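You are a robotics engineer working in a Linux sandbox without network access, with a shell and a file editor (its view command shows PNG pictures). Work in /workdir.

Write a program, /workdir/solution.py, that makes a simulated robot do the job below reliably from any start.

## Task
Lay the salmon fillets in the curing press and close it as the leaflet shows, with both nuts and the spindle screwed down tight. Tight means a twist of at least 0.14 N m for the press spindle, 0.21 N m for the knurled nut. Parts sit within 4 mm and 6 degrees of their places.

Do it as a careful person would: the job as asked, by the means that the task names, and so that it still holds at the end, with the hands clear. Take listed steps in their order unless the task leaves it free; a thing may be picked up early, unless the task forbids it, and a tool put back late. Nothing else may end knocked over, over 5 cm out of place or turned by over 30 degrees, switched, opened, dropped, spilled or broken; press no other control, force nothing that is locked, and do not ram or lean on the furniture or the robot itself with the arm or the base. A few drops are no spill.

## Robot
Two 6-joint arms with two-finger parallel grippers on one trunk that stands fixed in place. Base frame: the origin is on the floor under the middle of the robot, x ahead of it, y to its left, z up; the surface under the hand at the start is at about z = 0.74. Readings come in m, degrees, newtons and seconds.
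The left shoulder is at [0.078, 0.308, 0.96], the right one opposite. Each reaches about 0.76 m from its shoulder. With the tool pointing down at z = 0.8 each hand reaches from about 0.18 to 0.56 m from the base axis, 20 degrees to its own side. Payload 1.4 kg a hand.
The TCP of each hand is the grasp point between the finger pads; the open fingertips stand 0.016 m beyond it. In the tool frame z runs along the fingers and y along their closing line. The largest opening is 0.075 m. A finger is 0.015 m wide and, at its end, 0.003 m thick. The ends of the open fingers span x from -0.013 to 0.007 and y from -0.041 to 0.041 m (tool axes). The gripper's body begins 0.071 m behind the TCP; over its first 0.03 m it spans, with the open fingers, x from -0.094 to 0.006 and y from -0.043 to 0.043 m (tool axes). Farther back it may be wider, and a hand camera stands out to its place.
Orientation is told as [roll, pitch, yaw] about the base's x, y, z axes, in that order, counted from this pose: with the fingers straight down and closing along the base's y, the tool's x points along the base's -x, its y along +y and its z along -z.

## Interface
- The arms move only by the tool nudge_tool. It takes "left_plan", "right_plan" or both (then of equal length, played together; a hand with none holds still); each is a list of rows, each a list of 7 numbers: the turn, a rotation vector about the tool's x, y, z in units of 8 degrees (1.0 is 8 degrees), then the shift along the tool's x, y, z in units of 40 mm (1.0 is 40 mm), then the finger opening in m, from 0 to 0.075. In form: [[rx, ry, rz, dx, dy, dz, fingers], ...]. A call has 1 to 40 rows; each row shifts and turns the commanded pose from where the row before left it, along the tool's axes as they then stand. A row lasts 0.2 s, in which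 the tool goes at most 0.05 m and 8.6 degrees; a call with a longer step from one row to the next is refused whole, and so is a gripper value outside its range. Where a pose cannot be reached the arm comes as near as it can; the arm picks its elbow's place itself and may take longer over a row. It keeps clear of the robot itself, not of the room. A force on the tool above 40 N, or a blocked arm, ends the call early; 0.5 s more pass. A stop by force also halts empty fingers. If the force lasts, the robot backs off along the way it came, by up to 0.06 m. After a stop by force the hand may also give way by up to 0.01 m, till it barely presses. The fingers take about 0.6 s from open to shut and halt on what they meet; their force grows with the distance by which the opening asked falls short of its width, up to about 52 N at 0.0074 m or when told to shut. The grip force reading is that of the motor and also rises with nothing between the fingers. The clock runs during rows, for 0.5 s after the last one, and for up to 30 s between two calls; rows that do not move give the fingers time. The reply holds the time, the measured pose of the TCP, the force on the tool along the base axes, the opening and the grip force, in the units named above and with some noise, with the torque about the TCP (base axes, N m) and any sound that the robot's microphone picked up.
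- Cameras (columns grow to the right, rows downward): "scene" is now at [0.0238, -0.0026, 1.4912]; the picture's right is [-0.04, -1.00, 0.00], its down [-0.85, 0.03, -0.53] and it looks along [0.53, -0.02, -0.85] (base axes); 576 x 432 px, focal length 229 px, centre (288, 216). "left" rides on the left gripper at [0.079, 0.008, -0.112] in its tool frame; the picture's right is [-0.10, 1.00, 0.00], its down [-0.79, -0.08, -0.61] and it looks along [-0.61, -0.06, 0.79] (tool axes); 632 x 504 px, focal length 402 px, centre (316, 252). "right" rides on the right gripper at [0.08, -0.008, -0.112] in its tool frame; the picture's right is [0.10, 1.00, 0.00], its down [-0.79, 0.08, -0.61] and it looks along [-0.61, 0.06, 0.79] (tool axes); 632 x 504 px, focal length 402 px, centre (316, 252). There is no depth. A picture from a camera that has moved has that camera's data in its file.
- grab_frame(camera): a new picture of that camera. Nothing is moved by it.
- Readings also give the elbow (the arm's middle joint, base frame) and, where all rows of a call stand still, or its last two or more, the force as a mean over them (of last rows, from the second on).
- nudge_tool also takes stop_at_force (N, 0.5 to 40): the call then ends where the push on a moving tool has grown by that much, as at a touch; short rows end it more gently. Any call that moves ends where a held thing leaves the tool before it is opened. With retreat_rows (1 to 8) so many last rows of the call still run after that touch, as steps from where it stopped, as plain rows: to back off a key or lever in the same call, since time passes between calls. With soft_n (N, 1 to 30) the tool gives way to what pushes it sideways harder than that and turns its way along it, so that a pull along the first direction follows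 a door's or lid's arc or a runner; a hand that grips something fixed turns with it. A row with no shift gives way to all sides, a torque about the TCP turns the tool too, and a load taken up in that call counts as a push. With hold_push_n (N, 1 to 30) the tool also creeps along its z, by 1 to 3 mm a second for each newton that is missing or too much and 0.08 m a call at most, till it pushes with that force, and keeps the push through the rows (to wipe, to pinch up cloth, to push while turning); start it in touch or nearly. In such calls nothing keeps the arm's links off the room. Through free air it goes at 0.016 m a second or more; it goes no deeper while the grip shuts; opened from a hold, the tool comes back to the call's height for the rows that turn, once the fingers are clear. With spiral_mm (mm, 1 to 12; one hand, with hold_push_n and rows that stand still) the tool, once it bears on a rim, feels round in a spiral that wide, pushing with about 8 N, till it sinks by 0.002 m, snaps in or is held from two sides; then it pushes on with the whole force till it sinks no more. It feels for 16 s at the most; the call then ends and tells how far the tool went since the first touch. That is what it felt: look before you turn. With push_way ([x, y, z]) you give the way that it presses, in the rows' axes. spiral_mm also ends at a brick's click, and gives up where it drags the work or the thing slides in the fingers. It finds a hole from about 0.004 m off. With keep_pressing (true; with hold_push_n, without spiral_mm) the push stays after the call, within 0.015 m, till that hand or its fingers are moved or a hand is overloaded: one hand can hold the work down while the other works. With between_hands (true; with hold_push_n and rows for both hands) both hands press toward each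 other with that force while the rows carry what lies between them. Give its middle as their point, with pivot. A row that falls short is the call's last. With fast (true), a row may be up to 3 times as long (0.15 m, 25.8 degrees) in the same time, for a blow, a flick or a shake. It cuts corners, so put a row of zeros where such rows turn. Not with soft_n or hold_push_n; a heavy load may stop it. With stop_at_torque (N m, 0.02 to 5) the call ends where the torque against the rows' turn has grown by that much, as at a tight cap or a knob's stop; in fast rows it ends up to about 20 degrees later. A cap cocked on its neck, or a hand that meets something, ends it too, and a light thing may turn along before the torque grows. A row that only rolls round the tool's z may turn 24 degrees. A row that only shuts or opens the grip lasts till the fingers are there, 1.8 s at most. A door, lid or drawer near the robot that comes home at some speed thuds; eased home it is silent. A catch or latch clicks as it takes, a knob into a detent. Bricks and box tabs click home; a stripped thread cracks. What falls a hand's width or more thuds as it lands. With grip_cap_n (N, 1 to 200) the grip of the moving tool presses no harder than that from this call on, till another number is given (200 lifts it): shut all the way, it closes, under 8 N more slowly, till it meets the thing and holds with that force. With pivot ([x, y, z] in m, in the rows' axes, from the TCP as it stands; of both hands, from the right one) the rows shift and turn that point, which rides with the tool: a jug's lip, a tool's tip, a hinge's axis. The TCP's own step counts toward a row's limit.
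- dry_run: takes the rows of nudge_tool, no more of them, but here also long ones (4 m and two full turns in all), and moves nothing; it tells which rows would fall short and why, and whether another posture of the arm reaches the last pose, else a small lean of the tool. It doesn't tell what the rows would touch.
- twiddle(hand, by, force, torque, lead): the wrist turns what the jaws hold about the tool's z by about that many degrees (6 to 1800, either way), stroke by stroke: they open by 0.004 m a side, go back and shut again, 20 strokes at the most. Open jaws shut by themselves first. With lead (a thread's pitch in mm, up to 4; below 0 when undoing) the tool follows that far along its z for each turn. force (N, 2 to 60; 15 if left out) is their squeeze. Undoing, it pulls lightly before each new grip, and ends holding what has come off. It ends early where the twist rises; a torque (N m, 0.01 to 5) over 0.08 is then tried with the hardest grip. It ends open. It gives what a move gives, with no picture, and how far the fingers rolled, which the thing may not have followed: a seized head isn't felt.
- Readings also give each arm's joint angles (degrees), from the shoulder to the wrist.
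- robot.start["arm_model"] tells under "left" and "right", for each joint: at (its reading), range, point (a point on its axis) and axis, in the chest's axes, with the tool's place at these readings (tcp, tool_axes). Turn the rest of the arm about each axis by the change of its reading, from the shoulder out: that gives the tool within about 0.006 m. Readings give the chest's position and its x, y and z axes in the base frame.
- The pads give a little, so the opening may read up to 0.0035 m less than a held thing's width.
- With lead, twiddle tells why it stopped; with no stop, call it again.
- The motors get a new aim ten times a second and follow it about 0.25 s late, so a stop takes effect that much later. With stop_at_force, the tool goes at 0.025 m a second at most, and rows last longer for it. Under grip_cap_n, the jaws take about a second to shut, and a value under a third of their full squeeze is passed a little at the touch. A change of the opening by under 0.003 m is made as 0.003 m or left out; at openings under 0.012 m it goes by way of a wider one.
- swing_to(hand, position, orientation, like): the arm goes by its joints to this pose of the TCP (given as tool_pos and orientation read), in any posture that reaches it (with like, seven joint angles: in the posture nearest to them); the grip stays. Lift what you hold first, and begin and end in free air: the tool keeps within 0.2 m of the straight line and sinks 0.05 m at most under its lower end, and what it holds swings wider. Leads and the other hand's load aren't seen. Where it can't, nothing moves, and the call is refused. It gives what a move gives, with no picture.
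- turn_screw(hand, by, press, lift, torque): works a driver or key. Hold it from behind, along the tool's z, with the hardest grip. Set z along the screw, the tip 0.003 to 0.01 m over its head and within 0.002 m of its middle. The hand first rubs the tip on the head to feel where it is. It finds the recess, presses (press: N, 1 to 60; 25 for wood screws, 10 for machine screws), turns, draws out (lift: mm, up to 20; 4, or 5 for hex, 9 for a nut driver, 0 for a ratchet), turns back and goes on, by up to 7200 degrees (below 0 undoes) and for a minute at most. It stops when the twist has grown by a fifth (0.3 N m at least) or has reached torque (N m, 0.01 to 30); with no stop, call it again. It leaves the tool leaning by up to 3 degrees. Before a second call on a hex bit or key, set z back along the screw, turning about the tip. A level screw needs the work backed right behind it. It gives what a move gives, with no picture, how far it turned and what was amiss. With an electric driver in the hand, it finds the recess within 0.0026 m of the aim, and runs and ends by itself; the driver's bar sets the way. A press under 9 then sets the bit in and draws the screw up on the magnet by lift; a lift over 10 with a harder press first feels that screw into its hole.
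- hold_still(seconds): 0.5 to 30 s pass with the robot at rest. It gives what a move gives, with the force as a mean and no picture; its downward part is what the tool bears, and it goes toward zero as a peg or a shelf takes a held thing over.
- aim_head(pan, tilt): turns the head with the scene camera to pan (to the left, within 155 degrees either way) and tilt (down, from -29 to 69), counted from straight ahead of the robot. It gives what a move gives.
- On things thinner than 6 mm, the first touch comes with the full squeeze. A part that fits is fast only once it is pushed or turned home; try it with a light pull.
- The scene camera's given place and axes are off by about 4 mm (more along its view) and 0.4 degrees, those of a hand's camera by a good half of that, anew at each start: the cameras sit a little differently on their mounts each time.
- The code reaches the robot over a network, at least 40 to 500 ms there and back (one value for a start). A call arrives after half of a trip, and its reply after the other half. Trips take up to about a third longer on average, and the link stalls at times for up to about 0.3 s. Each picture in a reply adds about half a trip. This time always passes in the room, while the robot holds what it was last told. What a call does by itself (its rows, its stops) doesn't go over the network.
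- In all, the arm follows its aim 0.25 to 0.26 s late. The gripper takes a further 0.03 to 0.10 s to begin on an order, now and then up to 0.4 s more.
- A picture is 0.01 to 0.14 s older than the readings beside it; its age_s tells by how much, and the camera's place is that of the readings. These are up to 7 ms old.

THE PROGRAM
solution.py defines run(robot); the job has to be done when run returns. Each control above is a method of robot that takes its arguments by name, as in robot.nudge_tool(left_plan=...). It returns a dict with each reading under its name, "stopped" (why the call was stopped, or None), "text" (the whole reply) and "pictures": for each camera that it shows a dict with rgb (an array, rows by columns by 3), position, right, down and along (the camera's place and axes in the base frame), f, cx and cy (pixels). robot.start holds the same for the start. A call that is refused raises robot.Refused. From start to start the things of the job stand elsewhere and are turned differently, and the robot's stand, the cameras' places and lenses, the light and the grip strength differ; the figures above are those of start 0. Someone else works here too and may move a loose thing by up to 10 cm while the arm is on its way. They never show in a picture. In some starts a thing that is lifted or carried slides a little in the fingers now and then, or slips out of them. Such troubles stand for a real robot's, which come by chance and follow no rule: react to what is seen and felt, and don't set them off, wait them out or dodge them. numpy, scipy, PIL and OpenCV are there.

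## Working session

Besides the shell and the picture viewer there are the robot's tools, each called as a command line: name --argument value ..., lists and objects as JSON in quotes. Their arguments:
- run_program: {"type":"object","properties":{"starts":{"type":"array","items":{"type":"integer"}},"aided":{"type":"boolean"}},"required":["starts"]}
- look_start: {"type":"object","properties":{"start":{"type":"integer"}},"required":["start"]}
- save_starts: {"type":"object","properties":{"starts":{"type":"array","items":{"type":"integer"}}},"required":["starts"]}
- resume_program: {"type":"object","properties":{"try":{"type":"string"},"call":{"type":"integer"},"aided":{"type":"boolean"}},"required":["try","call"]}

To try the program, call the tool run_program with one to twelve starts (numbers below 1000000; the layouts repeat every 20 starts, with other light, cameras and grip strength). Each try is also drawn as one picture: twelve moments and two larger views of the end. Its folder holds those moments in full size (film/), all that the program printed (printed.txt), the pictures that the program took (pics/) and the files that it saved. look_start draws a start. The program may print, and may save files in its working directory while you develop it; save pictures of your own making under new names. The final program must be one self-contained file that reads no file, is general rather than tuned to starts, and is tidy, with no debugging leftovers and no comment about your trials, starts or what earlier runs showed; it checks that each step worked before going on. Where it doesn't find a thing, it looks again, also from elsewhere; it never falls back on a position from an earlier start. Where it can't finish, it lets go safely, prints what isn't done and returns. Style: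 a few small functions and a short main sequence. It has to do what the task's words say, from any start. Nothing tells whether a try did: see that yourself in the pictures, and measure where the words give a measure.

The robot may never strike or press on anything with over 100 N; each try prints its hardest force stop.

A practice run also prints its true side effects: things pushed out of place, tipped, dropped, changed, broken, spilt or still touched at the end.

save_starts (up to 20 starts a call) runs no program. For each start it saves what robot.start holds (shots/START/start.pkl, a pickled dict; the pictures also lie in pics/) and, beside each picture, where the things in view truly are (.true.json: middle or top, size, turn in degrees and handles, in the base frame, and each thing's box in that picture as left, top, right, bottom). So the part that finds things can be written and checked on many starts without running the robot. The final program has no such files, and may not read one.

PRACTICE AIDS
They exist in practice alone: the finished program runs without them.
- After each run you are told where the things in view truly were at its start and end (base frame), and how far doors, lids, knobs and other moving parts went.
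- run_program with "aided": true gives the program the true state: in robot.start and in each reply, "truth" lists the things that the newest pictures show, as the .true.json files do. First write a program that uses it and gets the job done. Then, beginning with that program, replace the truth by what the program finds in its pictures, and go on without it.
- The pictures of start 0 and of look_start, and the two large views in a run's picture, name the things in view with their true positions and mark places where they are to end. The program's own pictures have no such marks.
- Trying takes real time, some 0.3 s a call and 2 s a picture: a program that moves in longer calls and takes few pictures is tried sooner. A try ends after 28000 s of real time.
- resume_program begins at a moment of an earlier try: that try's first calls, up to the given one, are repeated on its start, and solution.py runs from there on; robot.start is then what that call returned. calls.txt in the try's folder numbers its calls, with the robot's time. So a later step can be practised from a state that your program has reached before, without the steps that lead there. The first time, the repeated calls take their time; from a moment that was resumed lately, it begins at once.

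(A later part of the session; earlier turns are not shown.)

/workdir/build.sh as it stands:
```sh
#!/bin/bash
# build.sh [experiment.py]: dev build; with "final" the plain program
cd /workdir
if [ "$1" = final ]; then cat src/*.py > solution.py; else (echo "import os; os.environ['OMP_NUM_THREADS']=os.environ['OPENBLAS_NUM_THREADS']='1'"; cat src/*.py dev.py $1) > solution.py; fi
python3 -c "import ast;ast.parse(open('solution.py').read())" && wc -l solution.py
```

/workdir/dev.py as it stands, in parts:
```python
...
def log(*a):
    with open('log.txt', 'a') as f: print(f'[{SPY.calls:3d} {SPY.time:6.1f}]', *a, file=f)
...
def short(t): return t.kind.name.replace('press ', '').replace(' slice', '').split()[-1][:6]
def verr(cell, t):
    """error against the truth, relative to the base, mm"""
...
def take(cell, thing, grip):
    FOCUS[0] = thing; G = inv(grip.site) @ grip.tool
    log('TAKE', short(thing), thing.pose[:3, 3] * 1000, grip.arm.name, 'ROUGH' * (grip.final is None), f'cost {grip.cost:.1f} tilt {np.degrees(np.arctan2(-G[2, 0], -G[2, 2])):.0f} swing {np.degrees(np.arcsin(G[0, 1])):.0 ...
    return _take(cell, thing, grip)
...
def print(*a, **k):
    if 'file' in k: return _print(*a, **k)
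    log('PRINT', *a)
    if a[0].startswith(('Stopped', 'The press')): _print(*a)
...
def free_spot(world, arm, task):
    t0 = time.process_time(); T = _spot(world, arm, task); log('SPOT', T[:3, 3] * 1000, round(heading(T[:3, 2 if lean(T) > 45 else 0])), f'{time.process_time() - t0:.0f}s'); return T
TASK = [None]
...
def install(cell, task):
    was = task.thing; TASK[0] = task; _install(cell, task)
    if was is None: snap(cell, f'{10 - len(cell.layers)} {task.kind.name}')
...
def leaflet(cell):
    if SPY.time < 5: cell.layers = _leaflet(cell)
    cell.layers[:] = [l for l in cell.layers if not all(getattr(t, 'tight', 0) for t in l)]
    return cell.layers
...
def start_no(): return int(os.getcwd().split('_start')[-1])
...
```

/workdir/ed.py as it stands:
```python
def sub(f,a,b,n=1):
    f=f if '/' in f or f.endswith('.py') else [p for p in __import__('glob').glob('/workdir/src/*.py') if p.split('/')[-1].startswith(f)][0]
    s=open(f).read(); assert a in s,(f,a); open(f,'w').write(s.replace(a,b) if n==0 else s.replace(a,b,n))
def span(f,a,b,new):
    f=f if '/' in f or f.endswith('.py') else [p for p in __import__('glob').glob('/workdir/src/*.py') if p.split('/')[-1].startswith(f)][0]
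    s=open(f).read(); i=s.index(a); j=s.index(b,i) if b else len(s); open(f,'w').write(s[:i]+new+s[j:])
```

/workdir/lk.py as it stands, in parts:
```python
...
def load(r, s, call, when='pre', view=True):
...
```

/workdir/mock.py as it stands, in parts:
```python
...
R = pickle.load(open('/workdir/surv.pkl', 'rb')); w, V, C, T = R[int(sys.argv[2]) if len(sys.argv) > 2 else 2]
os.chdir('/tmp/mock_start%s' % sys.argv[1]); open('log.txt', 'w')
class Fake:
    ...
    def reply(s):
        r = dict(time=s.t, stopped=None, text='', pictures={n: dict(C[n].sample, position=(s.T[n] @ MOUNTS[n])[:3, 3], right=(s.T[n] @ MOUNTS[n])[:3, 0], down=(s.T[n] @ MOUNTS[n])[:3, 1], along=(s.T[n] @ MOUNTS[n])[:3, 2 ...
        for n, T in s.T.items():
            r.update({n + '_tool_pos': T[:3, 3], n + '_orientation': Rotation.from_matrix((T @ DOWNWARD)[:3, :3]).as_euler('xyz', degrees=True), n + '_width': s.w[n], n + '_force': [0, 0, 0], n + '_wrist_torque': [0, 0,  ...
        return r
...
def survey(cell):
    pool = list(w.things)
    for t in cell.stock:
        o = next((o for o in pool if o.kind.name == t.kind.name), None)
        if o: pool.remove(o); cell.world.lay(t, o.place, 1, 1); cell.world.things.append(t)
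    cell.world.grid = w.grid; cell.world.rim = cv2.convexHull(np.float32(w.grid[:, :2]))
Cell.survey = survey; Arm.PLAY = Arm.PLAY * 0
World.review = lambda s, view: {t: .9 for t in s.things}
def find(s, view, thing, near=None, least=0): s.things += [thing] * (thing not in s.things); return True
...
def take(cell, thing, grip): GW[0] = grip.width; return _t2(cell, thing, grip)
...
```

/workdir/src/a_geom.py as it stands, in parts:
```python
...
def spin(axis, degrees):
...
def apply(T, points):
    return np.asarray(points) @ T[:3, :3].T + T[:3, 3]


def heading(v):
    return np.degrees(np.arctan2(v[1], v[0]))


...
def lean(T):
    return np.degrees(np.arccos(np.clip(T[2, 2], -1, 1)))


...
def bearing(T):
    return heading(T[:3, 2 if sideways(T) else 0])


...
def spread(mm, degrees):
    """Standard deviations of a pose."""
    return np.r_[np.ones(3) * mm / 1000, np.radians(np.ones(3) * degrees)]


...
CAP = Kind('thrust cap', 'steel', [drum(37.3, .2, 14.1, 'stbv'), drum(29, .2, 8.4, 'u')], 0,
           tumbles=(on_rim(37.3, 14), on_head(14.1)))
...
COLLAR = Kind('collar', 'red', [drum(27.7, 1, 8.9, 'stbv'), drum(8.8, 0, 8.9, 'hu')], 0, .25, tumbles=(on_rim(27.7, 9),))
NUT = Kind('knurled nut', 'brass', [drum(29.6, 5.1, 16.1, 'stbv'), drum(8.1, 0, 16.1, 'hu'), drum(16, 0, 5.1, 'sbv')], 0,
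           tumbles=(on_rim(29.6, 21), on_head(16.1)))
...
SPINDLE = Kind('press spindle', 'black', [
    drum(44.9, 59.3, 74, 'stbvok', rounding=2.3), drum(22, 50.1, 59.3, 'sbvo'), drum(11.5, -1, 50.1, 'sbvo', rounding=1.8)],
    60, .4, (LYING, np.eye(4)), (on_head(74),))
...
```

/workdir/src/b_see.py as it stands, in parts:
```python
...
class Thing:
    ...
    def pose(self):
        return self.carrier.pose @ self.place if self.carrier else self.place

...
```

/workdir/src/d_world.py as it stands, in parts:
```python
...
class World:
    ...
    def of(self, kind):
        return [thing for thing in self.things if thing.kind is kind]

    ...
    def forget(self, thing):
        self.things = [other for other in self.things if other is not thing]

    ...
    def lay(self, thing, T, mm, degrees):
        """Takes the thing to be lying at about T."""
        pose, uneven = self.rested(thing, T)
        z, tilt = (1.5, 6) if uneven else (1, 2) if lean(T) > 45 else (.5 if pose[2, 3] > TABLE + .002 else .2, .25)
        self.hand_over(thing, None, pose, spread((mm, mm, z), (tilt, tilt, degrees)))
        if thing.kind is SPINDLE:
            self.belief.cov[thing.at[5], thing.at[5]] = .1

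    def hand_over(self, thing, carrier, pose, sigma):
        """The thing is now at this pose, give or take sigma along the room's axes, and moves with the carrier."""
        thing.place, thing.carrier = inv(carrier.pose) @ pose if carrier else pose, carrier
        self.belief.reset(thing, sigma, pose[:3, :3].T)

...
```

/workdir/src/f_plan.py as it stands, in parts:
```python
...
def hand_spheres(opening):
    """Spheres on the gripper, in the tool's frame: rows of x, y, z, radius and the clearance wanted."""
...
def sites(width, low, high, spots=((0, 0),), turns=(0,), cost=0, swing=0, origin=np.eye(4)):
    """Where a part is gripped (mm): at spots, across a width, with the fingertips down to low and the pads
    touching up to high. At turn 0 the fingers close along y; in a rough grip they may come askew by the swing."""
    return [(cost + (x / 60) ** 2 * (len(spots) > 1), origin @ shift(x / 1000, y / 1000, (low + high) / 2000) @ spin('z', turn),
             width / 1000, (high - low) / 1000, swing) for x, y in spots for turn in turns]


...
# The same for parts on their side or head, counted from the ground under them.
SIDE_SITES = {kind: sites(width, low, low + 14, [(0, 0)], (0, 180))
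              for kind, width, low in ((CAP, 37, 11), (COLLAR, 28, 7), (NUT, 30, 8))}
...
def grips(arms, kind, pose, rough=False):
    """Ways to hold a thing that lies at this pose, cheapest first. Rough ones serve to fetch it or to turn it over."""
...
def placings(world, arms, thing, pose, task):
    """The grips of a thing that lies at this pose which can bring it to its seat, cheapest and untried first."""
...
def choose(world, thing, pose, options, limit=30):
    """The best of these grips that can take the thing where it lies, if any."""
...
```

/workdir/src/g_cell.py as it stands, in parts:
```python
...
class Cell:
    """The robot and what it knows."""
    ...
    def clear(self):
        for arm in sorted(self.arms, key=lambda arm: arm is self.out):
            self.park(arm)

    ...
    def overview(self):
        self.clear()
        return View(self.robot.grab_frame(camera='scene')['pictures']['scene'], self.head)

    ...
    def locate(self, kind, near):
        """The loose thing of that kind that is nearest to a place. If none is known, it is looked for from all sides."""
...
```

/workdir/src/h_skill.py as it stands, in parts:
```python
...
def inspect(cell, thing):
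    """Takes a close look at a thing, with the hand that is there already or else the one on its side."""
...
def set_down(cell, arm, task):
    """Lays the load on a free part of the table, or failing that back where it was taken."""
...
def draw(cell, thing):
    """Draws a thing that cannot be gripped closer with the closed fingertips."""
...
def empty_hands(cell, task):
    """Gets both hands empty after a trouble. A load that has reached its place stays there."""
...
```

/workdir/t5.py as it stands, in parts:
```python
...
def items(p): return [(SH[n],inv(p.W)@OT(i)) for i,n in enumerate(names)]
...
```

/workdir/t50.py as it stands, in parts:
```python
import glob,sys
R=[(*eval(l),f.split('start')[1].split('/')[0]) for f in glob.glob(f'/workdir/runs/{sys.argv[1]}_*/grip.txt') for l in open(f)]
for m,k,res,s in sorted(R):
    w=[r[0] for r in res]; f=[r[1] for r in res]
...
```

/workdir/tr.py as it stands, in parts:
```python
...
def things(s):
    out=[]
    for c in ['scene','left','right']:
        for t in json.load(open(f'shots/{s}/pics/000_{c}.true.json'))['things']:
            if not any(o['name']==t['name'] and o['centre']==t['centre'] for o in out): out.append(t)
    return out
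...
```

```bash
cd /workdir && python3 - <<'E'
from ed import *
sub('f_','sites(width, low, low + 14, [(0, 0)], (0, 180))','sites(width, low, low + 14, [(0, 0), (4, 0)], (0, 180))')
sub('dev.py',"round(heading(T[:3, 2 if lean(T) > 45 else 0]))","round(bearing(T)), 'lean', round(lean(T))")
sub('dev.py',"""f'cost {grip.cost:.1f} tilt""","""f'cost {grip.cost:.1f} w{grip.width * 1000:.0f} lean {lean(thing.pose):.0f} tilt""")
E
cat > x13.py <<'E'

def settle(cell, task, t):
    """until it lies normally with a placing grip"""
    w = cell.world; TASK[0] = task
    for i in range(14):
        try:
            empty_hands(cell, task)
            if t not in w.things:
                others = [o for o in w.of(t.kind) if not o.carrier]
                for o in others: w.hand_over(o, cell.base, o.pose, spread(1, 1))
                try: t = cell.locate(t.kind, t.pose[:3, 3])
                finally:
                    for o in others: w.lay(o, o.pose, 2, 2)
            share = inspect(cell, t)
            if t.fallen or share < .8:
                if w.find(cell.last, t, t.pose[:3, 3], share + .06): log('REFOUND'); inspect(cell, t)
            if abs(lean(t.pose) - lean(t.kind.rests[0])) < 20 or lean(t.pose) < 20:
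                if choose(w, t, t.pose, placings(w, cell.arms, t, t.pose, task)): log('RESULT ok', short(t), i, verr(cell, t)); return t
            if g := choose(w, t, t.pose, grips(cell.arms, t.kind, t.pose, True)): take(cell, t, g); set_down(cell, g.arm, task)
            else: draw(cell, t)
        except Trouble as e: print(f'{task.kind.name}: {e}')
    empty_hands(cell, task); log('RESULT FAIL', short(t))
def upset(cell, task, t, rest):
    global way_down, TILTS
    w = cell.world; wd, tl = way_down, TILTS; fake = types.SimpleNamespace(rests=(rest,), tumbles=(rest @ spin('y', 1),))
    def ok(tool):
        T = wd(fake, rest, tool)[1]; h = hand_spheres(.03); return (apply(T @ tool, h[:, :3])[:, 2] - h[:, 3] - .6 * h[:, 4]).min() > -.002
    try:
        TILTS = tl + (-38, -42, -45, -50); opts = [g for g in grips(cell.arms, t.kind, t.pose, True) if ok(g.tool)]; TILTS = tl
        if not (g := choose(w, t, t.pose, opts)): log('NO UPSET'); return False
        take(cell, t, g); way_down = lambda kind, pose, tool: (1, wd(fake, rest, tool)[1])
        set_down(cell, g.arm, task); t.fallen = True; way_down = wd
        with contextlib.suppress(Trouble): inspect(cell, t)
        log('UPSET', short(t), verr(cell, t)); return True
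    except Trouble as e: print(f'upset: {e}')
    finally: way_down, TILTS = wd, tl
def _run(robot):
    cell = Cell(robot); steps = leaflet(cell); cell.survey(); w = cell.world; n = start_no()
    T = {k.kind: k for st in steps for k in st}
    for kind, ks in ((SPINDLE, (0,)), (NUT, (0, 1)[:1 + n % 2]), (CAP, (0, 1)) if n % 3 else (COLLAR, (0,))):
        with contextlib.suppress(Trouble):
            t = settle(cell, T[kind], cell.locate(kind, np.array([.4, 0, 0])))
            if not t: continue
            for k in ks:
                if not upset(cell, T[kind], t, kind.tumbles[k]): break
            w.forget(t)
            if kind is NUT and n % 4 == 0:
                w.find(cell.overview(), t, t.pose[:3, 3])
                for o in w.of(NUT):
                    if o is not t: w.hand_over(o, cell.base, o.pose, spread(1, 1))
                install(cell, T[kind]); log('RESULT nut on', verr(cell, t))
            else: settle(cell, T[kind], t)
    cell.clear()
E
./build.sh x13.py && (timeout 500 python3 mock.py 2 2; grep -a -E "RESULT|UPSET|Error|PRINT|File" /tmp/mock_start2/log.txt | cut -c1-120 | head -20)
```

```text
2279 solution.py
[730 1190.6] PRINT knurled nut: the knurled nut does not get tight
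[892 1668.4] PRINT knurled nut: the knurled nut does not get tight
[1054 2146.2] PRINT knurled nut: the knurled nut does not get tight
[1216 2624.0] PRINT knurled nut: the knurled nut does not get tight
[1216 2624.0] PRINT Stopped, as the knurled nut is not tight. Not done: knurled nut, knurled nut, press spindleTraceback (most recent call last):
  File "/workdir/mock.py", line 6, in <module>
    R = pickle.load(open('/workdir/surv.pkl', 'rb')); w, V, C, T = R[int(sys.argv[2]) if len(sys.argv) > 2 else 2]
                    ~~~~^^^^^^^^^^^^^^^^^^^^^^^^^^^
FileNotFoundError: [Errno 2] No such file or directory: '/workdir/surv.pkl'
```

```bash
cd /workdir && python3 - <<'E'
from ed import *
span('mock.py',"R = pickle.load(open('/workdir/surv.pkl'","os.chdir",'''import glob
REC = pickle.load(open(sorted(glob.glob('/workdir/runs/030_start%s/rec/*.pkl' % sys.argv[1]))[10], 'rb'))['post']; S0 = pickle.load(open('/workdir/shots/0/start.pkl', 'rb'))['pictures']
''')
sub('mock.py','C[n].sample','S0[n]')
sub('mock.py',"        for n, T in s.T.items():","        r['pictures']['scene'] = S0['scene']\n        for n, T in s.T.items():")
span('mock.py',"    pool = list","Cell.survey =",'''    for t, (p, _, known) in zip(cell.stock, REC['things']):
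        if known: cell.world.lay(t, p, 1, 1); cell.world.things.append(t)
    cell.world.rim = REC['rim']
''')
E
(time timeout 550 python3 mock.py 16; grep -a -E "RESULT|UPSET|Error|PRINT|File" /tmp/mock_start16/log.txt | cut -c1-120 | head -20) 2>&1 &
(timeout 550 python3 mock.py 17; grep -a -E "RESULT|UPSET|Error|PRINT|File" /tmp/mock_start17/log.txt | cut -c1-120 | head -20); wait
```

```text
[ 23   33.2] RESULT ok spindl 1 
[ 44   68.4] UPSET spindl 
[ 73  112.8] RESULT ok spindl 1 
[ 76  123.2] RESULT ok nut 0 
[ 97  158.6] UPSET nut 
[ 97  158.6] NO UPSET
[124  194.6] RESULT ok nut 1 
[141  219.0] RESULT ok cap 1 
[160  244.6] UPSET cap 
[160  244.6] NO UPSET
[185  278.6] RESULT ok cap 1 

real	1m9.854s
user	1m9.183s
sys	0m0.123s
[ 34   45.8] RESULT ok spindl 2 
[ 53   74.8] UPSET spindl 
[ 81  113.4] RESULT ok spindl 1 
[ 85  120.2] RESULT ok nut 0 
[105  153.8] UPSET nut 
[143  208.2] RESULT nut on 
[146  216.0] RESULT ok cap 0 
[165  242.4] UPSET cap 
[165  242.4] NO UPSET
[215  315.4] RESULT ok cap 2 
```

```bash
cd /workdir && python3 - <<'E'
from ed import *
sub('x13.py','def upset(cell, task, t, rest):\n    global way_down, TILTS','def upset(cell, task, t, rest, nxt):\n    global way_down, TILTS, grips\n    gr = grips')
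sub('x13.py','''    def ok(tool):
        T = wd(fake, rest''','''    def ok(tool, rest=rest):
        T = wd(types.SimpleNamespace(rests=(rest,), tumbles=()), rest''')
sub('x13.py','''        set_down(cell, g.arm, task); t.fallen = True; way_down = wd''','''        if nxt is not None: grips = lambda *a: [g for g in gr(*a) if ok(g.tool, nxt)]
        set_down(cell, g.arm, task); t.fallen = True; way_down = wd; grips = gr''')
sub('x13.py','finally: way_down, TILTS = wd, tl','finally: way_down, TILTS, grips = wd, tl, gr')
sub('x13.py','kind.tumbles[k]): break','kind.tumbles[k], kind.tumbles[1] if k < ks[-1] else None): break')
E
./build.sh x13.py; (timeout 550 python3 mock.py 17; grep -a -E "RESULT|UPSET|Error|PRINT|File" /tmp/mock_start17/log.txt | cut -c1-120 | head -20)
```

```text
2281 solution.py
[ 23   33.2] RESULT ok spindl 1 
[ 44   68.4] UPSET spindl 
[ 73  112.8] RESULT ok spindl 1 
[ 76  123.2] RESULT ok nut 0 
[ 97  158.6] UPSET nut 
[ 97  158.6] NO UPSET
[124  194.6] RESULT ok nut 1 
[141  219.0] RESULT ok cap 1 
[160  244.8] UPSET cap 
[160  244.8] NO UPSET
[206  307.8] RESULT ok cap 2 
```

```bash
cd /workdir && cat >> x13.py <<'E'
SIDE_SITES[CAP] += sites(37, 11, 25, [(-4, 0)], (0, 180), 1); SIDE_SITES[NUT] += sites(30, 8, 22, [(-5, 0)], (0, 180), 1)
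E
./build.sh x13.py; (timeout 550 python3 mock.py 17; grep -a -E "RESULT|UPSET|Error|PRINT|File" /tmp/mock_start17/log.txt | cut -c1-120 | head -20)
```

```text
2282 solution.py
[ 23   33.2] RESULT ok spindl 1 
[ 44   68.4] UPSET spindl 
[ 73  112.8] RESULT ok spindl 1 
[ 76  123.2] RESULT ok nut 0 
[ 97  158.6] UPSET nut 
[116  186.2] UPSET nut 
[164  252.2] RESULT ok nut 2 
[181  279.8] RESULT ok cap 1 
[200  305.6] UPSET cap 
[217  329.8] UPSET cap 
[265  393.8] RESULT ok cap 2 
```

run_program --starts '[6,16,17,18,13,4,8,14,0,1,2,9]' --aided true

```text
start 6: the program ran to its end; ended at 778 s after 303 calls; force stops 0; side effects: none; picture: runs/031_start6/film.png
truly, at the start (base frame, m): press base middle [0.54, 0.051, 0.822], turned -90.0 degrees; curing dish middle [0.431, 0.32, 0.758], turned -93.0 degrees; drain rack middle [0.573, 0.317, 0.769], turned -92.0 degrees; salmon fillet middle [0.373, -0.125, 0.761], turned -177.0 degrees; lemon slice middle [0.349, -0.386, 0.75], turned 126.0 degrees; cucumber slice middle [0.465, -0.425, 0.745], turned -26.0 degrees; salmon fillet middle [0.405, -0.223, 0.761], turned -84.0 degrees; lemon slice middle [0.413, -0.356, 0.753], turned -174.0 degrees; juniper sachet middle [0.4, -0.003, 0.749], turned 148.0 degrees; press plate middle [0.58, -0.207, 0.753], turned -94.0 degrees; thrust cap middle [0.556, -0.436, 0.748], turned 8.0 degrees; press beam middle [0.652, 0.04, 0.75], turned -90.0 degrees; collar middle [0.662, 0.37, 0.744], turned -90.0 degrees; collar middle [0.447, 0.485, 0.744], turned 62.0 degrees; press spindle middle [0.794, -0.201, 0.756], turned 133.0 degrees; knurled nut middle [0.415, 0.124, 0.748], turned 24.0 degrees
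truly, at the end (base frame, m): press base middle [0.54, 0.051, 0.822], turned -90.0 degrees; curing dish middle [0.431, 0.32, 0.758], turned -93.0 degrees; drain rack middle [0.573, 0.317, 0.769], turned -92.0 degrees; salmon fillet middle [0.373, -0.125, 0.761], turned -177.0 degrees; lemon slice middle [0.349, -0.386, 0.75], turned 126.0 degrees; cucumber slice middle [0.465, -0.425, 0.745], turned -26.0 degrees; salmon fillet middle [0.405, -0.223, 0.761], turned -84.0 degrees; lemon slice middle [0.413, -0.356, 0.753], turned -174.0 degrees; cucumber slice middle [0.713, -0.386, 0.745], turned -28.0 degrees; juniper sachet middle [0.4, -0.003, 0.749], turned 148.0 degrees; press plate middle [0.58, -0.207, 0.753], turned -94.0 degrees; thrust cap middle [0.556, -0.436, 0.748], turned 8.0 degrees; press beam middle [0.652, 0.04, 0.75], turned -90.0 degrees; collar middle [0.383, 0.445, 0.744], turned 62.0 degrees; collar middle [0.447, 0.485, 0.744], turned 62.0 degrees; press spindle middle [0.793, -0.201, 0.756], turned 132.0 degrees

start 16: the program ran to its end; ended at 635 s after 236 calls; force stops 0; side effects: none; picture: runs/031_start16/film.png
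truly, at the start (base frame, m): press base middle [0.472, 0.063, 0.822], turned -93.0 degrees; curing dish middle [0.378, 0.365, 0.758], turned -82.0 degrees; drain rack middle [0.517, 0.315, 0.769], turned -90.0 degrees; salmon fillet middle [0.293, -0.144, 0.758], turned -8.0 degrees; lemon slice middle [0.493, -0.35, 0.745], turned -120.0 degrees; cucumber slice middle [0.294, -0.36, 0.749], turned -32.0 degrees; salmon fillet middle [0.375, -0.269, 0.761], turned -10.0 degrees; lemon slice middle [0.442, -0.445, 0.745], turned 176.0 degrees; juniper sachet middle [0.329, 0.08, 0.749], turned 41.0 degrees; press plate middle [0.508, -0.198, 0.753], turned -95.0 degrees; thrust cap middle [0.701, -0.165, 0.748], turned 154.0 degrees; press beam middle [0.6, 0.04, 0.75], turned -91.0 degrees; collar middle [0.541, 0.451, 0.744], turned -120.0 degrees; collar middle [0.611, 0.237, 0.744], turned -85.0 degrees; press spindle middle [0.714, -0.013, 0.756], turned 137.0 degrees; knurled nut middle [0.321, 0.169, 0.748], turned 84.0 degrees
truly, at the end (base frame, m): press base middle [0.472, 0.063, 0.822], turned -93.0 degrees; curing dish middle [0.378, 0.365, 0.758], turned -82.0 degrees; drain rack middle [0.517, 0.315, 0.769], turned -90.0 degrees; salmon fillet middle [0.293, -0.143, 0.758], turned -8.0 degrees; lemon slice middle [0.493, -0.35, 0.745], turned -120.0 degrees; cucumber slice middle [0.294, -0.36, 0.749], turned -31.0 degrees; salmon fillet middle [0.375, -0.269, 0.761], turned -10.0 degrees; lemon slice middle [0.442, -0.445, 0.745], turned 176.0 degrees; cucumber slice middle [0.735, -0.316, 0.745], turned -6.0 degrees; juniper sachet middle [0.329, 0.08, 0.749], turned 41.0 degrees; press plate middle [0.508, -0.198, 0.753], turned -95.0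 degrees; thrust cap middle [0.354, -0.087, 0.748], turned -3.0 degrees; press beam middle [0.6, 0.04, 0.75], turned -91.0 degrees; collar middle [0.541, 0.451, 0.744], turned -120.0 degrees; press spindle middle [0.507, -0.44, 0.756], turned 147.0 degrees; knurled nut middle [0.321, 0.169, 0.748], turned 84.0 degrees

start 17: the program ran to its end; ended at 453 s after 183 calls; force stops 0; side effects: none; picture: runs/031_start17/film.png
truly, at the start (base frame, m): press base middle [0.491, -0.016, 0.822], turned -91.0 degrees; curing dish middle [0.419, 0.326, 0.758], turned 78.0 degrees; drain rack middle [0.567, 0.265, 0.769], turned -90.0 degrees; salmon fillet middle [0.418, -0.228, 0.761], turned -92.0 degrees; lemon slice middle [0.498, -0.498, 0.745], turned 158.0 degrees; cucumber slice middle [0.352, -0.379, 0.751], turned 152.0 degrees; salmon fillet middle [0.42, -0.303, 0.761], turned -86.0 degrees; lemon slice middle [0.355, -0.461, 0.75], turned 158.0 degrees; cucumber slice middle [0.451, -0.423, 0.753], turned -49.0 degrees; juniper sachet middle [0.371, 0.162, 0.749], turned -97.0 degrees; press plate middle [0.566, -0.26, 0.753], turned -85.0 degrees; thrust cap middle [0.769, -0.249, 0.748], turned 98.0 degrees; press beam middle [0.658, 0.019, 0.75], turned -90.0 degrees; collar middle [0.468, 0.177, 0.744], turned 129.0 degrees; collar middle [0.657, 0.249, 0.744], turned -21.0 degrees; press spindle middle [0.773, -0.395, 0.756], turned -10.0 degrees
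truly, at the end (base frame, m): press base middle [0.491, -0.016, 0.822], turned -91.0 degrees; curing dish middle [0.419, 0.326, 0.758], turned 78.0 degrees; drain rack middle [0.567, 0.265, 0.769], turned -90.0 degrees; salmon fillet middle [0.418, -0.228, 0.761], turned -92.0 degrees; lemon slice middle [0.498, -0.498, 0.745], turned 158.0 degrees; cucumber slice middle [0.352, -0.379, 0.751], turned 152.0 degrees; salmon fillet middle [0.42, -0.302, 0.761], turned -85.0 degrees; lemon slice middle [0.355, -0.461, 0.75], turned 158.0 degrees; cucumber slice middle [0.452, -0.423, 0.753], turned -49.0 degrees; juniper sachet middle [0.371, 0.162, 0.749], turned -97.0 degrees; press plate middle [0.57, -0.26, 0.753], turned -85.0 degrees; thrust cap middle [0.627, -0.439, 0.748], turned -167.0 degrees; press beam middle [0.658, 0.019, 0.75], turned -90.0 degrees; collar middle [0.468, 0.177, 0.744], turned 129.0 degrees; collar middle [0.657, 0.249, 0.744], turned -21.0 degrees; press spindle middle [0.33, -0.135, 0.752], turned 17.0 degrees

start 18: the program ran to its end; ended at 1035 s after 496 calls; force stops 0; side effects: none; picture: runs/031_start18/film.png
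truly, at the start (base frame, m): press base middle [0.457, -0.06, 0.822], turned -90.0 degrees; curing dish middle [0.384, 0.187, 0.758], turned 91.0 degrees; drain rack middle [0.517, 0.215, 0.769], turned -90.0 degrees; salmon fillet middle [0.386, -0.252, 0.761], turned -92.0 degrees; lemon slice middle [0.311, -0.557, 0.745], turned 99.0 degrees; cucumber slice middle [0.535, -0.54, 0.745], turned -65.0 degrees; salmon fillet middle [0.387, -0.327, 0.761], turned -86.0 degrees; lemon slice middle [0.357, -0.421, 0.753], turned 98.0 degrees; cucumber slice middle [0.447, -0.541, 0.745], turned -161.0 degrees; juniper sachet middle [0.339, -0.106, 0.749], turned 15.0 degrees; press plate middle [0.522, -0.315, 0.753], turned -90.0 degrees; thrust cap middle [0.697, -0.256, 0.748], turned -13.0 degrees; press beam middle [0.569, -0.023, 0.75], turned -89.0 degrees; collar middle [0.287, 0.229, 0.744], turned 101.0 degrees; collar middle [0.593, 0.354, 0.744], turned -70.0 degrees; press spindle middle [0.766, -0.122, 0.756], turned 4.0 degrees
truly, at the end (base frame, m): press base middle [0.457, -0.06, 0.822], turned -90.0 degrees; curing dish middle [0.384, 0.187, 0.758], turned 91.0 degrees; drain rack middle [0.517, 0.215, 0.769], turned -90.0 degrees; salmon fillet middle [0.386, -0.252, 0.761], turned -92.0 degrees; lemon slice middle [0.311, -0.557, 0.745], turned 99.0 degrees; cucumber slice middle [0.535, -0.54, 0.745], turned -65.0 degrees; salmon fillet middle [0.387, -0.327, 0.761], turned -86.0 degrees; lemon slice middle [0.357, -0.421, 0.753], turned 98.0 degrees; cucumber slice middle [0.447, -0.541, 0.745], turned -161.0 degrees; juniper sachet middle [0.339, -0.106, 0.749], turned 15.0 degrees; press plate middle [0.522, -0.315, 0.753], turned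 -90.0 degrees; thrust cap middle [0.697, -0.256, 0.748], turned -13.0 degrees; press beam middle [0.569, -0.023, 0.75], turned -89.0 degrees; collar middle [0.399, 0.334, 0.744], turned 63.0 degrees; collar middle [0.593, 0.354, 0.744], turned -70.0 degrees; press spindle middle [0.521, 0.359, 0.777], turned 161.0 degrees

start 13: the program ran to its end; ended at 1008 s after 455 calls; force stops 0; side effects: none; picture: runs/031_start13/film.png
truly, at the start (base frame, m): press base middle [0.475, 0.05, 0.822], turned -86.0 degrees; curing dish middle [0.345, 0.331, 0.758], turned -91.0 degrees; drain rack middle [0.493, 0.335, 0.769], turned -101.0 degrees; salmon fillet middle [0.703, -0.149, 0.753], turned 121.0 degrees; lemon slice middle [0.425, -0.161, 0.753], turned 123.0 degrees; cucumber slice middle [0.41, -0.288, 0.753], turned -89.0 degrees; salmon fillet middle [0.327, -0.178, 0.761], turned -35.0 degrees; lemon slice middle [0.385, -0.432, 0.745], turned 10.0 degrees; cucumber slice middle [0.537, -0.425, 0.745], turned -38.0 degrees; juniper sachet middle [0.335, -0.008, 0.749], turned 144.0 degrees; press plate middle [0.527, -0.22, 0.753], turned -89.0 degrees; thrust cap middle [0.509, -0.336, 0.748], turned -91.0 degrees; press beam middle [0.602, 0.04, 0.75], turned -90.0 degrees; collar middle [0.51, 0.518, 0.744], turned -109.0 degrees; collar middle [0.609, 0.282, 0.744], turned -92.0 degrees; press spindle middle [0.742, -0.299, 0.756], turned 131.0 degrees
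truly, at the end (base frame, m): press base middle [0.475, 0.05, 0.822], turned -86.0 degrees; curing dish middle [0.345, 0.331, 0.758], turned -91.0 degrees; drain rack middle [0.493, 0.335, 0.769], turned -101.0 degrees; salmon fillet middle [0.703, -0.149, 0.753], turned 121.0 degrees; lemon slice middle [0.425, -0.161, 0.753], turned 123.0 degrees; cucumber slice middle [0.41, -0.288, 0.753], turned -89.0 degrees; salmon fillet middle [0.327, -0.178, 0.761], turned -35.0 degrees; lemon slice middle [0.385, -0.432, 0.745], turned 10.0 degrees; cucumber slice middle [0.537, -0.425, 0.745], turned -38.0 degrees; juniper sachet middle [0.334, -0.01, 0.749], turned 143.0 degrees; press plate middle [0.527, -0.22, 0.753], turned -89.0 degrees; thrust cap middle [0.508, -0.335, 0.748], turned -91.0 degrees; press beam middle [0.602, 0.04, 0.75], turned -90.0 degrees; collar middle [0.51, 0.518, 0.744], turned -109.0 degrees; collar middle [0.609, 0.282, 0.744], turned -92.0 degrees; press spindle middle [0.627, -0.448, 0.777], turned -173.0 degrees

start 4: the program ran to its end; ended at 835 s after 406 calls; force stops 0; side effects: none; picture: runs/031_start4/film.png
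truly, at the start (base frame, m): press base middle [0.488, 0.037, 0.822], turned -91.0 degrees; curing dish middle [0.37, 0.308, 0.758], turned -92.0 degrees; drain rack middle [0.5, 0.312, 0.769], turned -90.0 degrees; salmon fillet middle [0.354, -0.168, 0.761], turned -83.0 degrees; lemon slice middle [0.424, -0.321, 0.753], turned 94.0 degrees; cucumber slice middle [0.31, -0.453, 0.745], turned 149.0 degrees; salmon fillet middle [0.367, -0.242, 0.761], turned -77.0 degrees; lemon slice middle [0.31, -0.372, 0.749], turned -46.0 degrees; cucumber slice middle [0.518, -0.433, 0.745], turned 21.0 degrees; juniper sachet middle [0.315, 0.044, 0.749], turned 113.0 degrees; press plate middle [0.522, -0.215, 0.753], turned -90.0 degrees; thrust cap middle [0.709, -0.184, 0.748], turned 73.0 degrees; press beam middle [0.602, 0.04, 0.75], turned -90.0 degrees; collar middle [0.596, 0.408, 0.744], turned 97.0 degrees; collar middle [0.611, 0.234, 0.744], turned -105.0 degrees; press spindle middle [0.719, -0.285, 0.756], turned 68.0 degrees
truly, at the end (base frame, m): press base middle [0.488, 0.038, 0.822], turned -90.0 degrees; curing dish middle [0.37, 0.308, 0.758], turned -92.0 degrees; drain rack middle [0.5, 0.312, 0.769], turned -90.0 degrees; salmon fillet middle [0.354, -0.168, 0.761], turned -83.0 degrees; lemon slice middle [0.424, -0.321, 0.753], turned 94.0 degrees; cucumber slice middle [0.31, -0.453, 0.745], turned 149.0 degrees; salmon fillet middle [0.367, -0.242, 0.761], turned -77.0 degrees; lemon slice middle [0.31, -0.372, 0.749], turned -46.0 degrees; cucumber slice middle [0.518, -0.433, 0.745], turned 21.0 degrees; juniper sachet middle [0.315, 0.044, 0.749], turned 113.0 degrees; press plate middle [0.522, -0.215, 0.753], turned -90.0 degrees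; thrust cap middle [0.711, -0.166, 0.748], turned 66.0 degrees; press beam middle [0.602, 0.04, 0.75], turned -90.0 degrees; collar middle [0.596, 0.408, 0.744], turned 97.0 degrees; collar middle [0.611, 0.234, 0.744], turned -105.0 degrees; press spindle middle [0.498, 0.468, 0.777], turned 103.0 degrees

start 8: the program ran to its end; ended at 391 s after 189 calls; force stops 0; side effects: none; picture: runs/031_start8/film.png
truly, at the start (base frame, m): press base middle [0.513, 0.095, 0.822], turned -87.0 degrees; curing dish middle [0.416, 0.36, 0.758], turned -93.0 degrees; drain rack middle [0.565, 0.36, 0.769], turned -94.0 degrees; salmon fillet middle [0.44, -0.097, 0.761], turned 101.0 degrees; cucumber slice middle [0.387, -0.395, 0.745], turned 90.0 degrees; salmon fillet middle [0.365, -0.228, 0.761], turned -32.0 degrees; lemon slice middle [0.472, -0.345, 0.751], turned 124.0 degrees; cucumber slice middle [0.745, -0.196, 0.745], turned 124.0 degrees; juniper sachet middle [0.368, 0.117, 0.749], turned -168.0 degrees; press plate middle [0.568, -0.152, 0.753], turned -91.0 degrees; press beam middle [0.653, 0.106, 0.75], turned -92.0 degrees; collar middle [0.447, 0.508, 0.744], turned 60.0 degrees; collar middle [0.662, 0.36, 0.744], turned -90.0 degrees; press spindle middle [0.675, -0.106, 0.756], turned 89.0 degrees; knurled nut middle [0.351, 0.213, 0.748], turned -81.0 degrees; knurled nut middle [0.391, -0.024, 0.748], turned -48.0 degrees
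truly, at the end (base frame, m): press base middle [0.514, 0.095, 0.822], turned -87.0 degrees; curing dish middle [0.416, 0.36, 0.758], turned -93.0 degrees; drain rack middle [0.565, 0.36, 0.769], turned -94.0 degrees; salmon fillet middle [0.44, -0.097, 0.761], turned 101.0 degrees; lemon slice middle [0.549, -0.3, 0.745], turned 12.0 degrees; cucumber slice middle [0.387, -0.395, 0.745], turned 90.0 degrees; salmon fillet middle [0.365, -0.228, 0.761], turned -32.0 degrees; lemon slice middle [0.472, -0.345, 0.751], turned 124.0 degrees; cucumber slice middle [0.745, -0.196, 0.745], turned 124.0 degrees; juniper sachet middle [0.368, 0.117, 0.749], turned -168.0 degrees; press plate middle [0.568, -0.152, 0.753], turned -91.0 degrees; thrust cap middle [0.842, -0.255, 0.748], turned 131.0 degrees; press beam middle [0.653, 0.106, 0.75], turned -92.0 degrees; collar middle [0.447, 0.508, 0.744], turned 60.0 degrees; collar middle [0.662, 0.36, 0.744], turned -90.0 degrees; press spindle middle [0.325, 0.021, 0.751], turned 119.0 degrees

start 14: the program ran to its end; ended at 651 s after 268 calls; force stops 0; side effects: none; picture: runs/031_start14/film.png
truly, at the start (base frame, m): press base middle [0.457, -0.01, 0.822], turned -90.0 degrees; curing dish middle [0.346, 0.247, 0.758], turned -89.0 degrees; drain rack middle [0.493, 0.267, 0.769], turned -80.0 degrees; salmon fillet middle [0.354, -0.217, 0.761], turned -89.0 degrees; lemon slice middle [0.336, -0.491, 0.745], turned 21.0 degrees; cucumber slice middle [0.392, -0.354, 0.753], turned -86.0 degrees; salmon fillet middle [0.359, -0.292, 0.761], turned -83.0 degrees; lemon slice middle [0.298, -0.372, 0.752], turned -108.0 degrees; cucumber slice middle [0.396, -0.41, 0.753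], turned -46.0 degrees; juniper sachet middle [0.324, 0.0, 0.749], turned 83.0 degrees; press plate middle [0.504, -0.259, 0.753], turned -94.0 degrees; thrust cap middle [0.49, -0.447, 0.748], turned 156.0 degrees; press beam middle [0.698, -0.19, 0.75], turned -89.0 degrees; collar middle [0.536, 0.428, 0.744], turned -161.0 degrees; collar middle [0.583, 0.093, 0.744], turned -20.0 degrees; knurled nut middle [0.327, 0.096, 0.748], turned -130.0 degrees
truly, at the end (base frame, m): press base middle [0.457, -0.01, 0.822], turned -90.0 degrees; curing dish middle [0.346, 0.247, 0.758], turned -89.0 degrees; drain rack middle [0.493, 0.267, 0.769], turned -80.0 degrees; salmon fillet middle [0.354, -0.217, 0.761], turned -89.0 degrees; lemon slice middle [0.336, -0.491, 0.745], turned 21.0 degrees; cucumber slice middle [0.392, -0.354, 0.753], turned -86.0 degrees; salmon fillet middle [0.359, -0.292, 0.761], turned -83.0 degrees; lemon slice middle [0.298, -0.372, 0.752], turned -108.0 degrees; cucumber slice middle [0.396, -0.41, 0.753], turned -46.0 degrees; juniper sachet middle [0.332, 0.005, 0.749], turned 78.0 degrees; press plate middle [0.504, -0.259, 0.753], turned -94.0 degrees; thrust cap middle [0.487, -0.404, 0.748], turned -102.0 degrees; press beam middle [0.698, -0.19, 0.75], turned -89.0 degrees; collar middle [0.536, 0.428, 0.744], turned -161.0 degrees; collar middle [0.583, 0.093, 0.744], turned -20.0 degrees; press spindle middle [0.379, 0.469, 0.756], turned 0.0 degrees

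start 0: the program ran to its end; ended at 734 s after 350 calls; force stops 0; side effects: none; picture: runs/031_start0/film.png
truly, at the start (base frame, m): press base middle [0.483, 0.052, 0.822], turned -92.0 degrees; curing dish middle [0.41, 0.313, 0.758], turned -88.0 degrees; drain rack middle [0.551, 0.307, 0.769], turned -94.0 degrees; salmon fillet middle [0.419, -0.144, 0.761], turned -96.0 degrees; lemon slice middle [0.6, -0.437, 0.745], turned -83.0 degrees; cucumber slice middle [0.79, -0.255, 0.745], turned 90.0 degrees; salmon fillet middle [0.426, -0.273, 0.761], turned -150.0 degrees; lemon slice middle [0.347, -0.438, 0.745], turned 117.0 degrees; cucumber slice middle [0.475, -0.418, 0.745], turned 26.0 degrees; juniper sachet middle [0.367, 0.023, 0.749], turned -174.0 degrees; press plate middle [0.589, -0.182, 0.753], turned -172.0 degrees; press beam middle [0.637, 0.065, 0.75], turned -92.0 degrees; collar middle [0.554, 0.467, 0.744], turned 6.0 degrees; collar middle [0.649, 0.298, 0.744], turned -110.0 degrees; press spindle middle [0.728, -0.151, 0.756], turned -171.0 degrees; knurled nut middle [0.362, 0.144, 0.748], turned 136.0 degrees
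truly, at the end (base frame, m): press base middle [0.483, 0.052, 0.822], turned -92.0 degrees; curing dish middle [0.41, 0.313, 0.758], turned -88.0 degrees; drain rack middle [0.551, 0.307, 0.769], turned -94.0 degrees; salmon fillet middle [0.419, -0.144, 0.761], turned -96.0 degrees; lemon slice middle [0.6, -0.437, 0.745], turned -83.0 degrees; cucumber slice middle [0.79, -0.255, 0.745], turned 90.0 degrees; salmon fillet middle [0.426, -0.273, 0.761], turned -150.0 degrees; lemon slice middle [0.347, -0.438, 0.745], turned 117.0 degrees; cucumber slice middle [0.474, -0.417, 0.745], turned 25.0 degrees; juniper sachet middle [0.367, 0.023, 0.749], turned -174.0 degrees; press plate middle [0.589, -0.182, 0.753], turned -172.0 degrees; thrust cap middle [0.546, -0.3, 0.748], turned -104.0 degrees; press beam middle [0.637, 0.065, 0.75], turned -92.0 degrees; collar middle [0.554, 0.467, 0.744], turned 6.0 degrees; collar middle [0.392, 0.471, 0.744], turned 123.0 degrees; press spindle middle [0.393, -0.46, 0.755], turned 129.0 degrees

start 1: the program ran to its end; ended at 463 s after 197 calls; force stops 0; side effects: none; picture: runs/031_start1/film.png
truly, at the start (base frame, m): press base middle [0.457, 0.04, 0.822], turned -90.0 degrees; curing dish middle [0.37, 0.315, 0.758], turned -103.0 degrees; drain rack middle [0.517, 0.315, 0.769], turned -90.0 degrees; salmon fillet middle [0.435, -0.344, 0.758], turned -130.0 degrees; lemon slice middle [0.287, -0.184, 0.751], turned -94.0 degrees; cucumber slice middle [0.322, -0.309, 0.753], turned 80.0 degrees; salmon fillet middle [0.354, -0.237, 0.761], turned -89.0 degrees; lemon slice middle [0.321, -0.438, 0.745], turned -143.0 degrees; cucumber slice middle [0.478, -0.222, 0.745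], turned -152.0 degrees; juniper sachet middle [0.322, 0.068, 0.749], turned -6.0 degrees; press plate middle [0.594, -0.22, 0.753], turned -84.0 degrees; thrust cap middle [0.477, -0.444, 0.748], turned 100.0 degrees; press beam middle [0.689, -0.001, 0.75], turned -6.0 degrees; collar middle [0.504, 0.44, 0.744], turned 137.0 degrees; collar middle [0.562, 0.469, 0.744], turned -54.0 degrees; press spindle middle [0.75, -0.199, 0.756], turned -115.0 degrees
truly, at the end (base frame, m): press base middle [0.457, 0.04, 0.822], turned -90.0 degrees; curing dish middle [0.37, 0.315, 0.758], turned -103.0 degrees; drain rack middle [0.517, 0.315, 0.769], turned -90.0 degrees; salmon fillet middle [0.435, -0.344, 0.758], turned -130.0 degrees; lemon slice middle [0.286, -0.184, 0.751], turned -94.0 degrees; cucumber slice middle [0.322, -0.31, 0.753], turned 80.0 degrees; salmon fillet middle [0.353, -0.238, 0.761], turned -89.0 degrees; lemon slice middle [0.321, -0.438, 0.745], turned -143.0 degrees; cucumber slice middle [0.478, -0.222, 0.745], turned -152.0 degrees; juniper sachet middle [0.322, 0.068, 0.749], turned -6.0 degrees; press plate middle [0.594, -0.22, 0.753], turned -84.0 degrees; thrust cap middle [0.495, -0.295, 0.748], turned -165.0 degrees; press beam middle [0.689, -0.001, 0.75], turned -6.0 degrees; collar middle [0.504, 0.44, 0.744], turned 137.0 degrees; collar middle [0.562, 0.469, 0.744], turned -54.0 degrees; press spindle middle [0.593, -0.455, 0.756], turned -167.0 degrees

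start 2: the program ran to its end; ended at 248 s after 94 calls; force stops 0; side effects: none; picture: runs/031_start2/film.png
truly, at the start (base frame, m): press base middle [0.477, -0.056, 0.822], turned -95.0 degrees; curing dish middle [0.377, 0.241, 0.758], turned -88.0 degrees; drain rack middle [0.517, 0.215, 0.769], turned -90.0 degrees; salmon fillet middle [0.309, -0.3, 0.761], turned 130.0 degrees; lemon slice middle [0.495, -0.501, 0.745], turned 32.0 degrees; cucumber slice middle [0.384, -0.406, 0.753], turned -96.0 degrees; salmon fillet middle [0.364, -0.559, 0.753], turned -87.0 degrees; lemon slice middle [0.404, -0.302, 0.753], turned 106.0 degrees; cucumber slice middle [0.497, -0.428, 0.745], turned 123.0 degrees; juniper sachet middle [0.328, -0.039, 0.749], turned -161.0 degrees; press plate middle [0.548, -0.282, 0.753], turned -6.0 degrees; thrust cap middle [0.58, -0.529, 0.748], turned -49.0 degrees; press beam middle [0.605, -0.067, 0.75], turned -90.0 degrees; collar middle [0.481, 0.379, 0.744], turned -40.0 degrees; collar middle [0.605, 0.184, 0.744], turned 44.0 degrees; press spindle middle [0.592, -0.401, 0.777], turned 175.0 degrees
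truly, at the end (base frame, m): press base middle [0.477, -0.056, 0.822], turned -95.0 degrees; curing dish middle [0.377, 0.241, 0.758], turned -88.0 degrees; drain rack middle [0.517, 0.215, 0.769], turned -90.0 degrees; salmon fillet middle [0.309, -0.3, 0.761], turned 130.0 degrees; lemon slice middle [0.495, -0.501, 0.745], turned 32.0 degrees; cucumber slice middle [0.384, -0.406, 0.753], turned -96.0 degrees; salmon fillet middle [0.364, -0.559, 0.753], turned -87.0 degrees; lemon slice middle [0.404, -0.302, 0.753], turned 106.0 degrees; cucumber slice middle [0.497, -0.428, 0.745], turned 123.0 degrees; juniper sachet middle [0.328, -0.039, 0.749], turned -161.0 degrees; press plate middle [0.548, -0.282, 0.753], turned -6.0 degrees; thrust cap middle [0.58, -0.529, 0.748], turned -49.0 degrees; press beam middle [0.605, -0.067, 0.75], turned -90.0 degrees; collar middle [0.481, 0.379, 0.744], turned -40.0 degrees; collar middle [0.605, 0.184, 0.744], turned 44.0 degrees; press spindle middle [0.592, -0.401, 0.777], turned 175.0 degrees

start 9: the program ran to its end; ended at 394 s after 171 calls; force stops 0; side effects: none; picture: runs/031_start9/film.png
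truly, at the start (base frame, m): press base middle [0.459, 0.056, 0.822], turned -92.0 degrees; curing dish middle [0.364, 0.337, 0.758], turned 88.0 degrees; drain rack middle [0.507, 0.328, 0.769], turned -90.0 degrees; salmon fillet middle [0.389, -0.193, 0.761], turned -47.0 degrees; lemon slice middle [0.338, -0.279, 0.753], turned -90.0 degrees; cucumber slice middle [0.443, -0.341, 0.753], turned -167.0 degrees; salmon fillet middle [0.34, -0.412, 0.758], turned -60.0 degrees; lemon slice middle [0.573, -0.435, 0.745], turned 2.0 degrees; cucumber slice middle [0.499, -0.419, 0.745], turned -110.0 degrees; juniper sachet middle [0.319, 0.01, 0.749], turned -2.0 degrees; press plate middle [0.522, -0.215, 0.753], turned -90.0 degrees; thrust cap middle [0.65, -0.431, 0.748], turned 81.0 degrees; press beam middle [0.755, -0.086, 0.75], turned -98.0 degrees; collar middle [0.503, 0.467, 0.744], turned -145.0 degrees; collar middle [0.61, 0.282, 0.744], turned -90.0 degrees; press spindle middle [0.686, -0.28, 0.756], turned 49.0 degrees
truly, at the end (base frame, m): press base middle [0.459, 0.056, 0.822], turned -92.0 degrees; curing dish middle [0.364, 0.337, 0.758], turned 88.0 degrees; drain rack middle [0.507, 0.328, 0.769], turned -90.0 degrees; salmon fillet middle [0.389, -0.193, 0.761], turned -47.0 degrees; lemon slice middle [0.338, -0.279, 0.753], turned -90.0 degrees; cucumber slice middle [0.443, -0.341, 0.753], turned -167.0 degrees; salmon fillet middle [0.34, -0.412, 0.758], turned -60.0 degrees; lemon slice middle [0.573, -0.435, 0.745], turned 2.0 degrees; cucumber slice middle [0.499, -0.419, 0.745], turned -110.0 degrees; juniper sachet middle [0.319, 0.01, 0.749], turned -2.0 degrees; press plate middle [0.522, -0.215, 0.753], turned -90.0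 degrees; thrust cap middle [0.65, -0.431, 0.748], turned 81.0 degrees; press beam middle [0.755, -0.086, 0.75], turned -98.0 degrees; collar middle [0.503, 0.466, 0.744], turned -145.0 degrees; collar middle [0.488, 0.492, 0.744], turned 128.0 degrees; press spindle middle [0.302, 0.158, 0.756], turned 154.0 degrees
```

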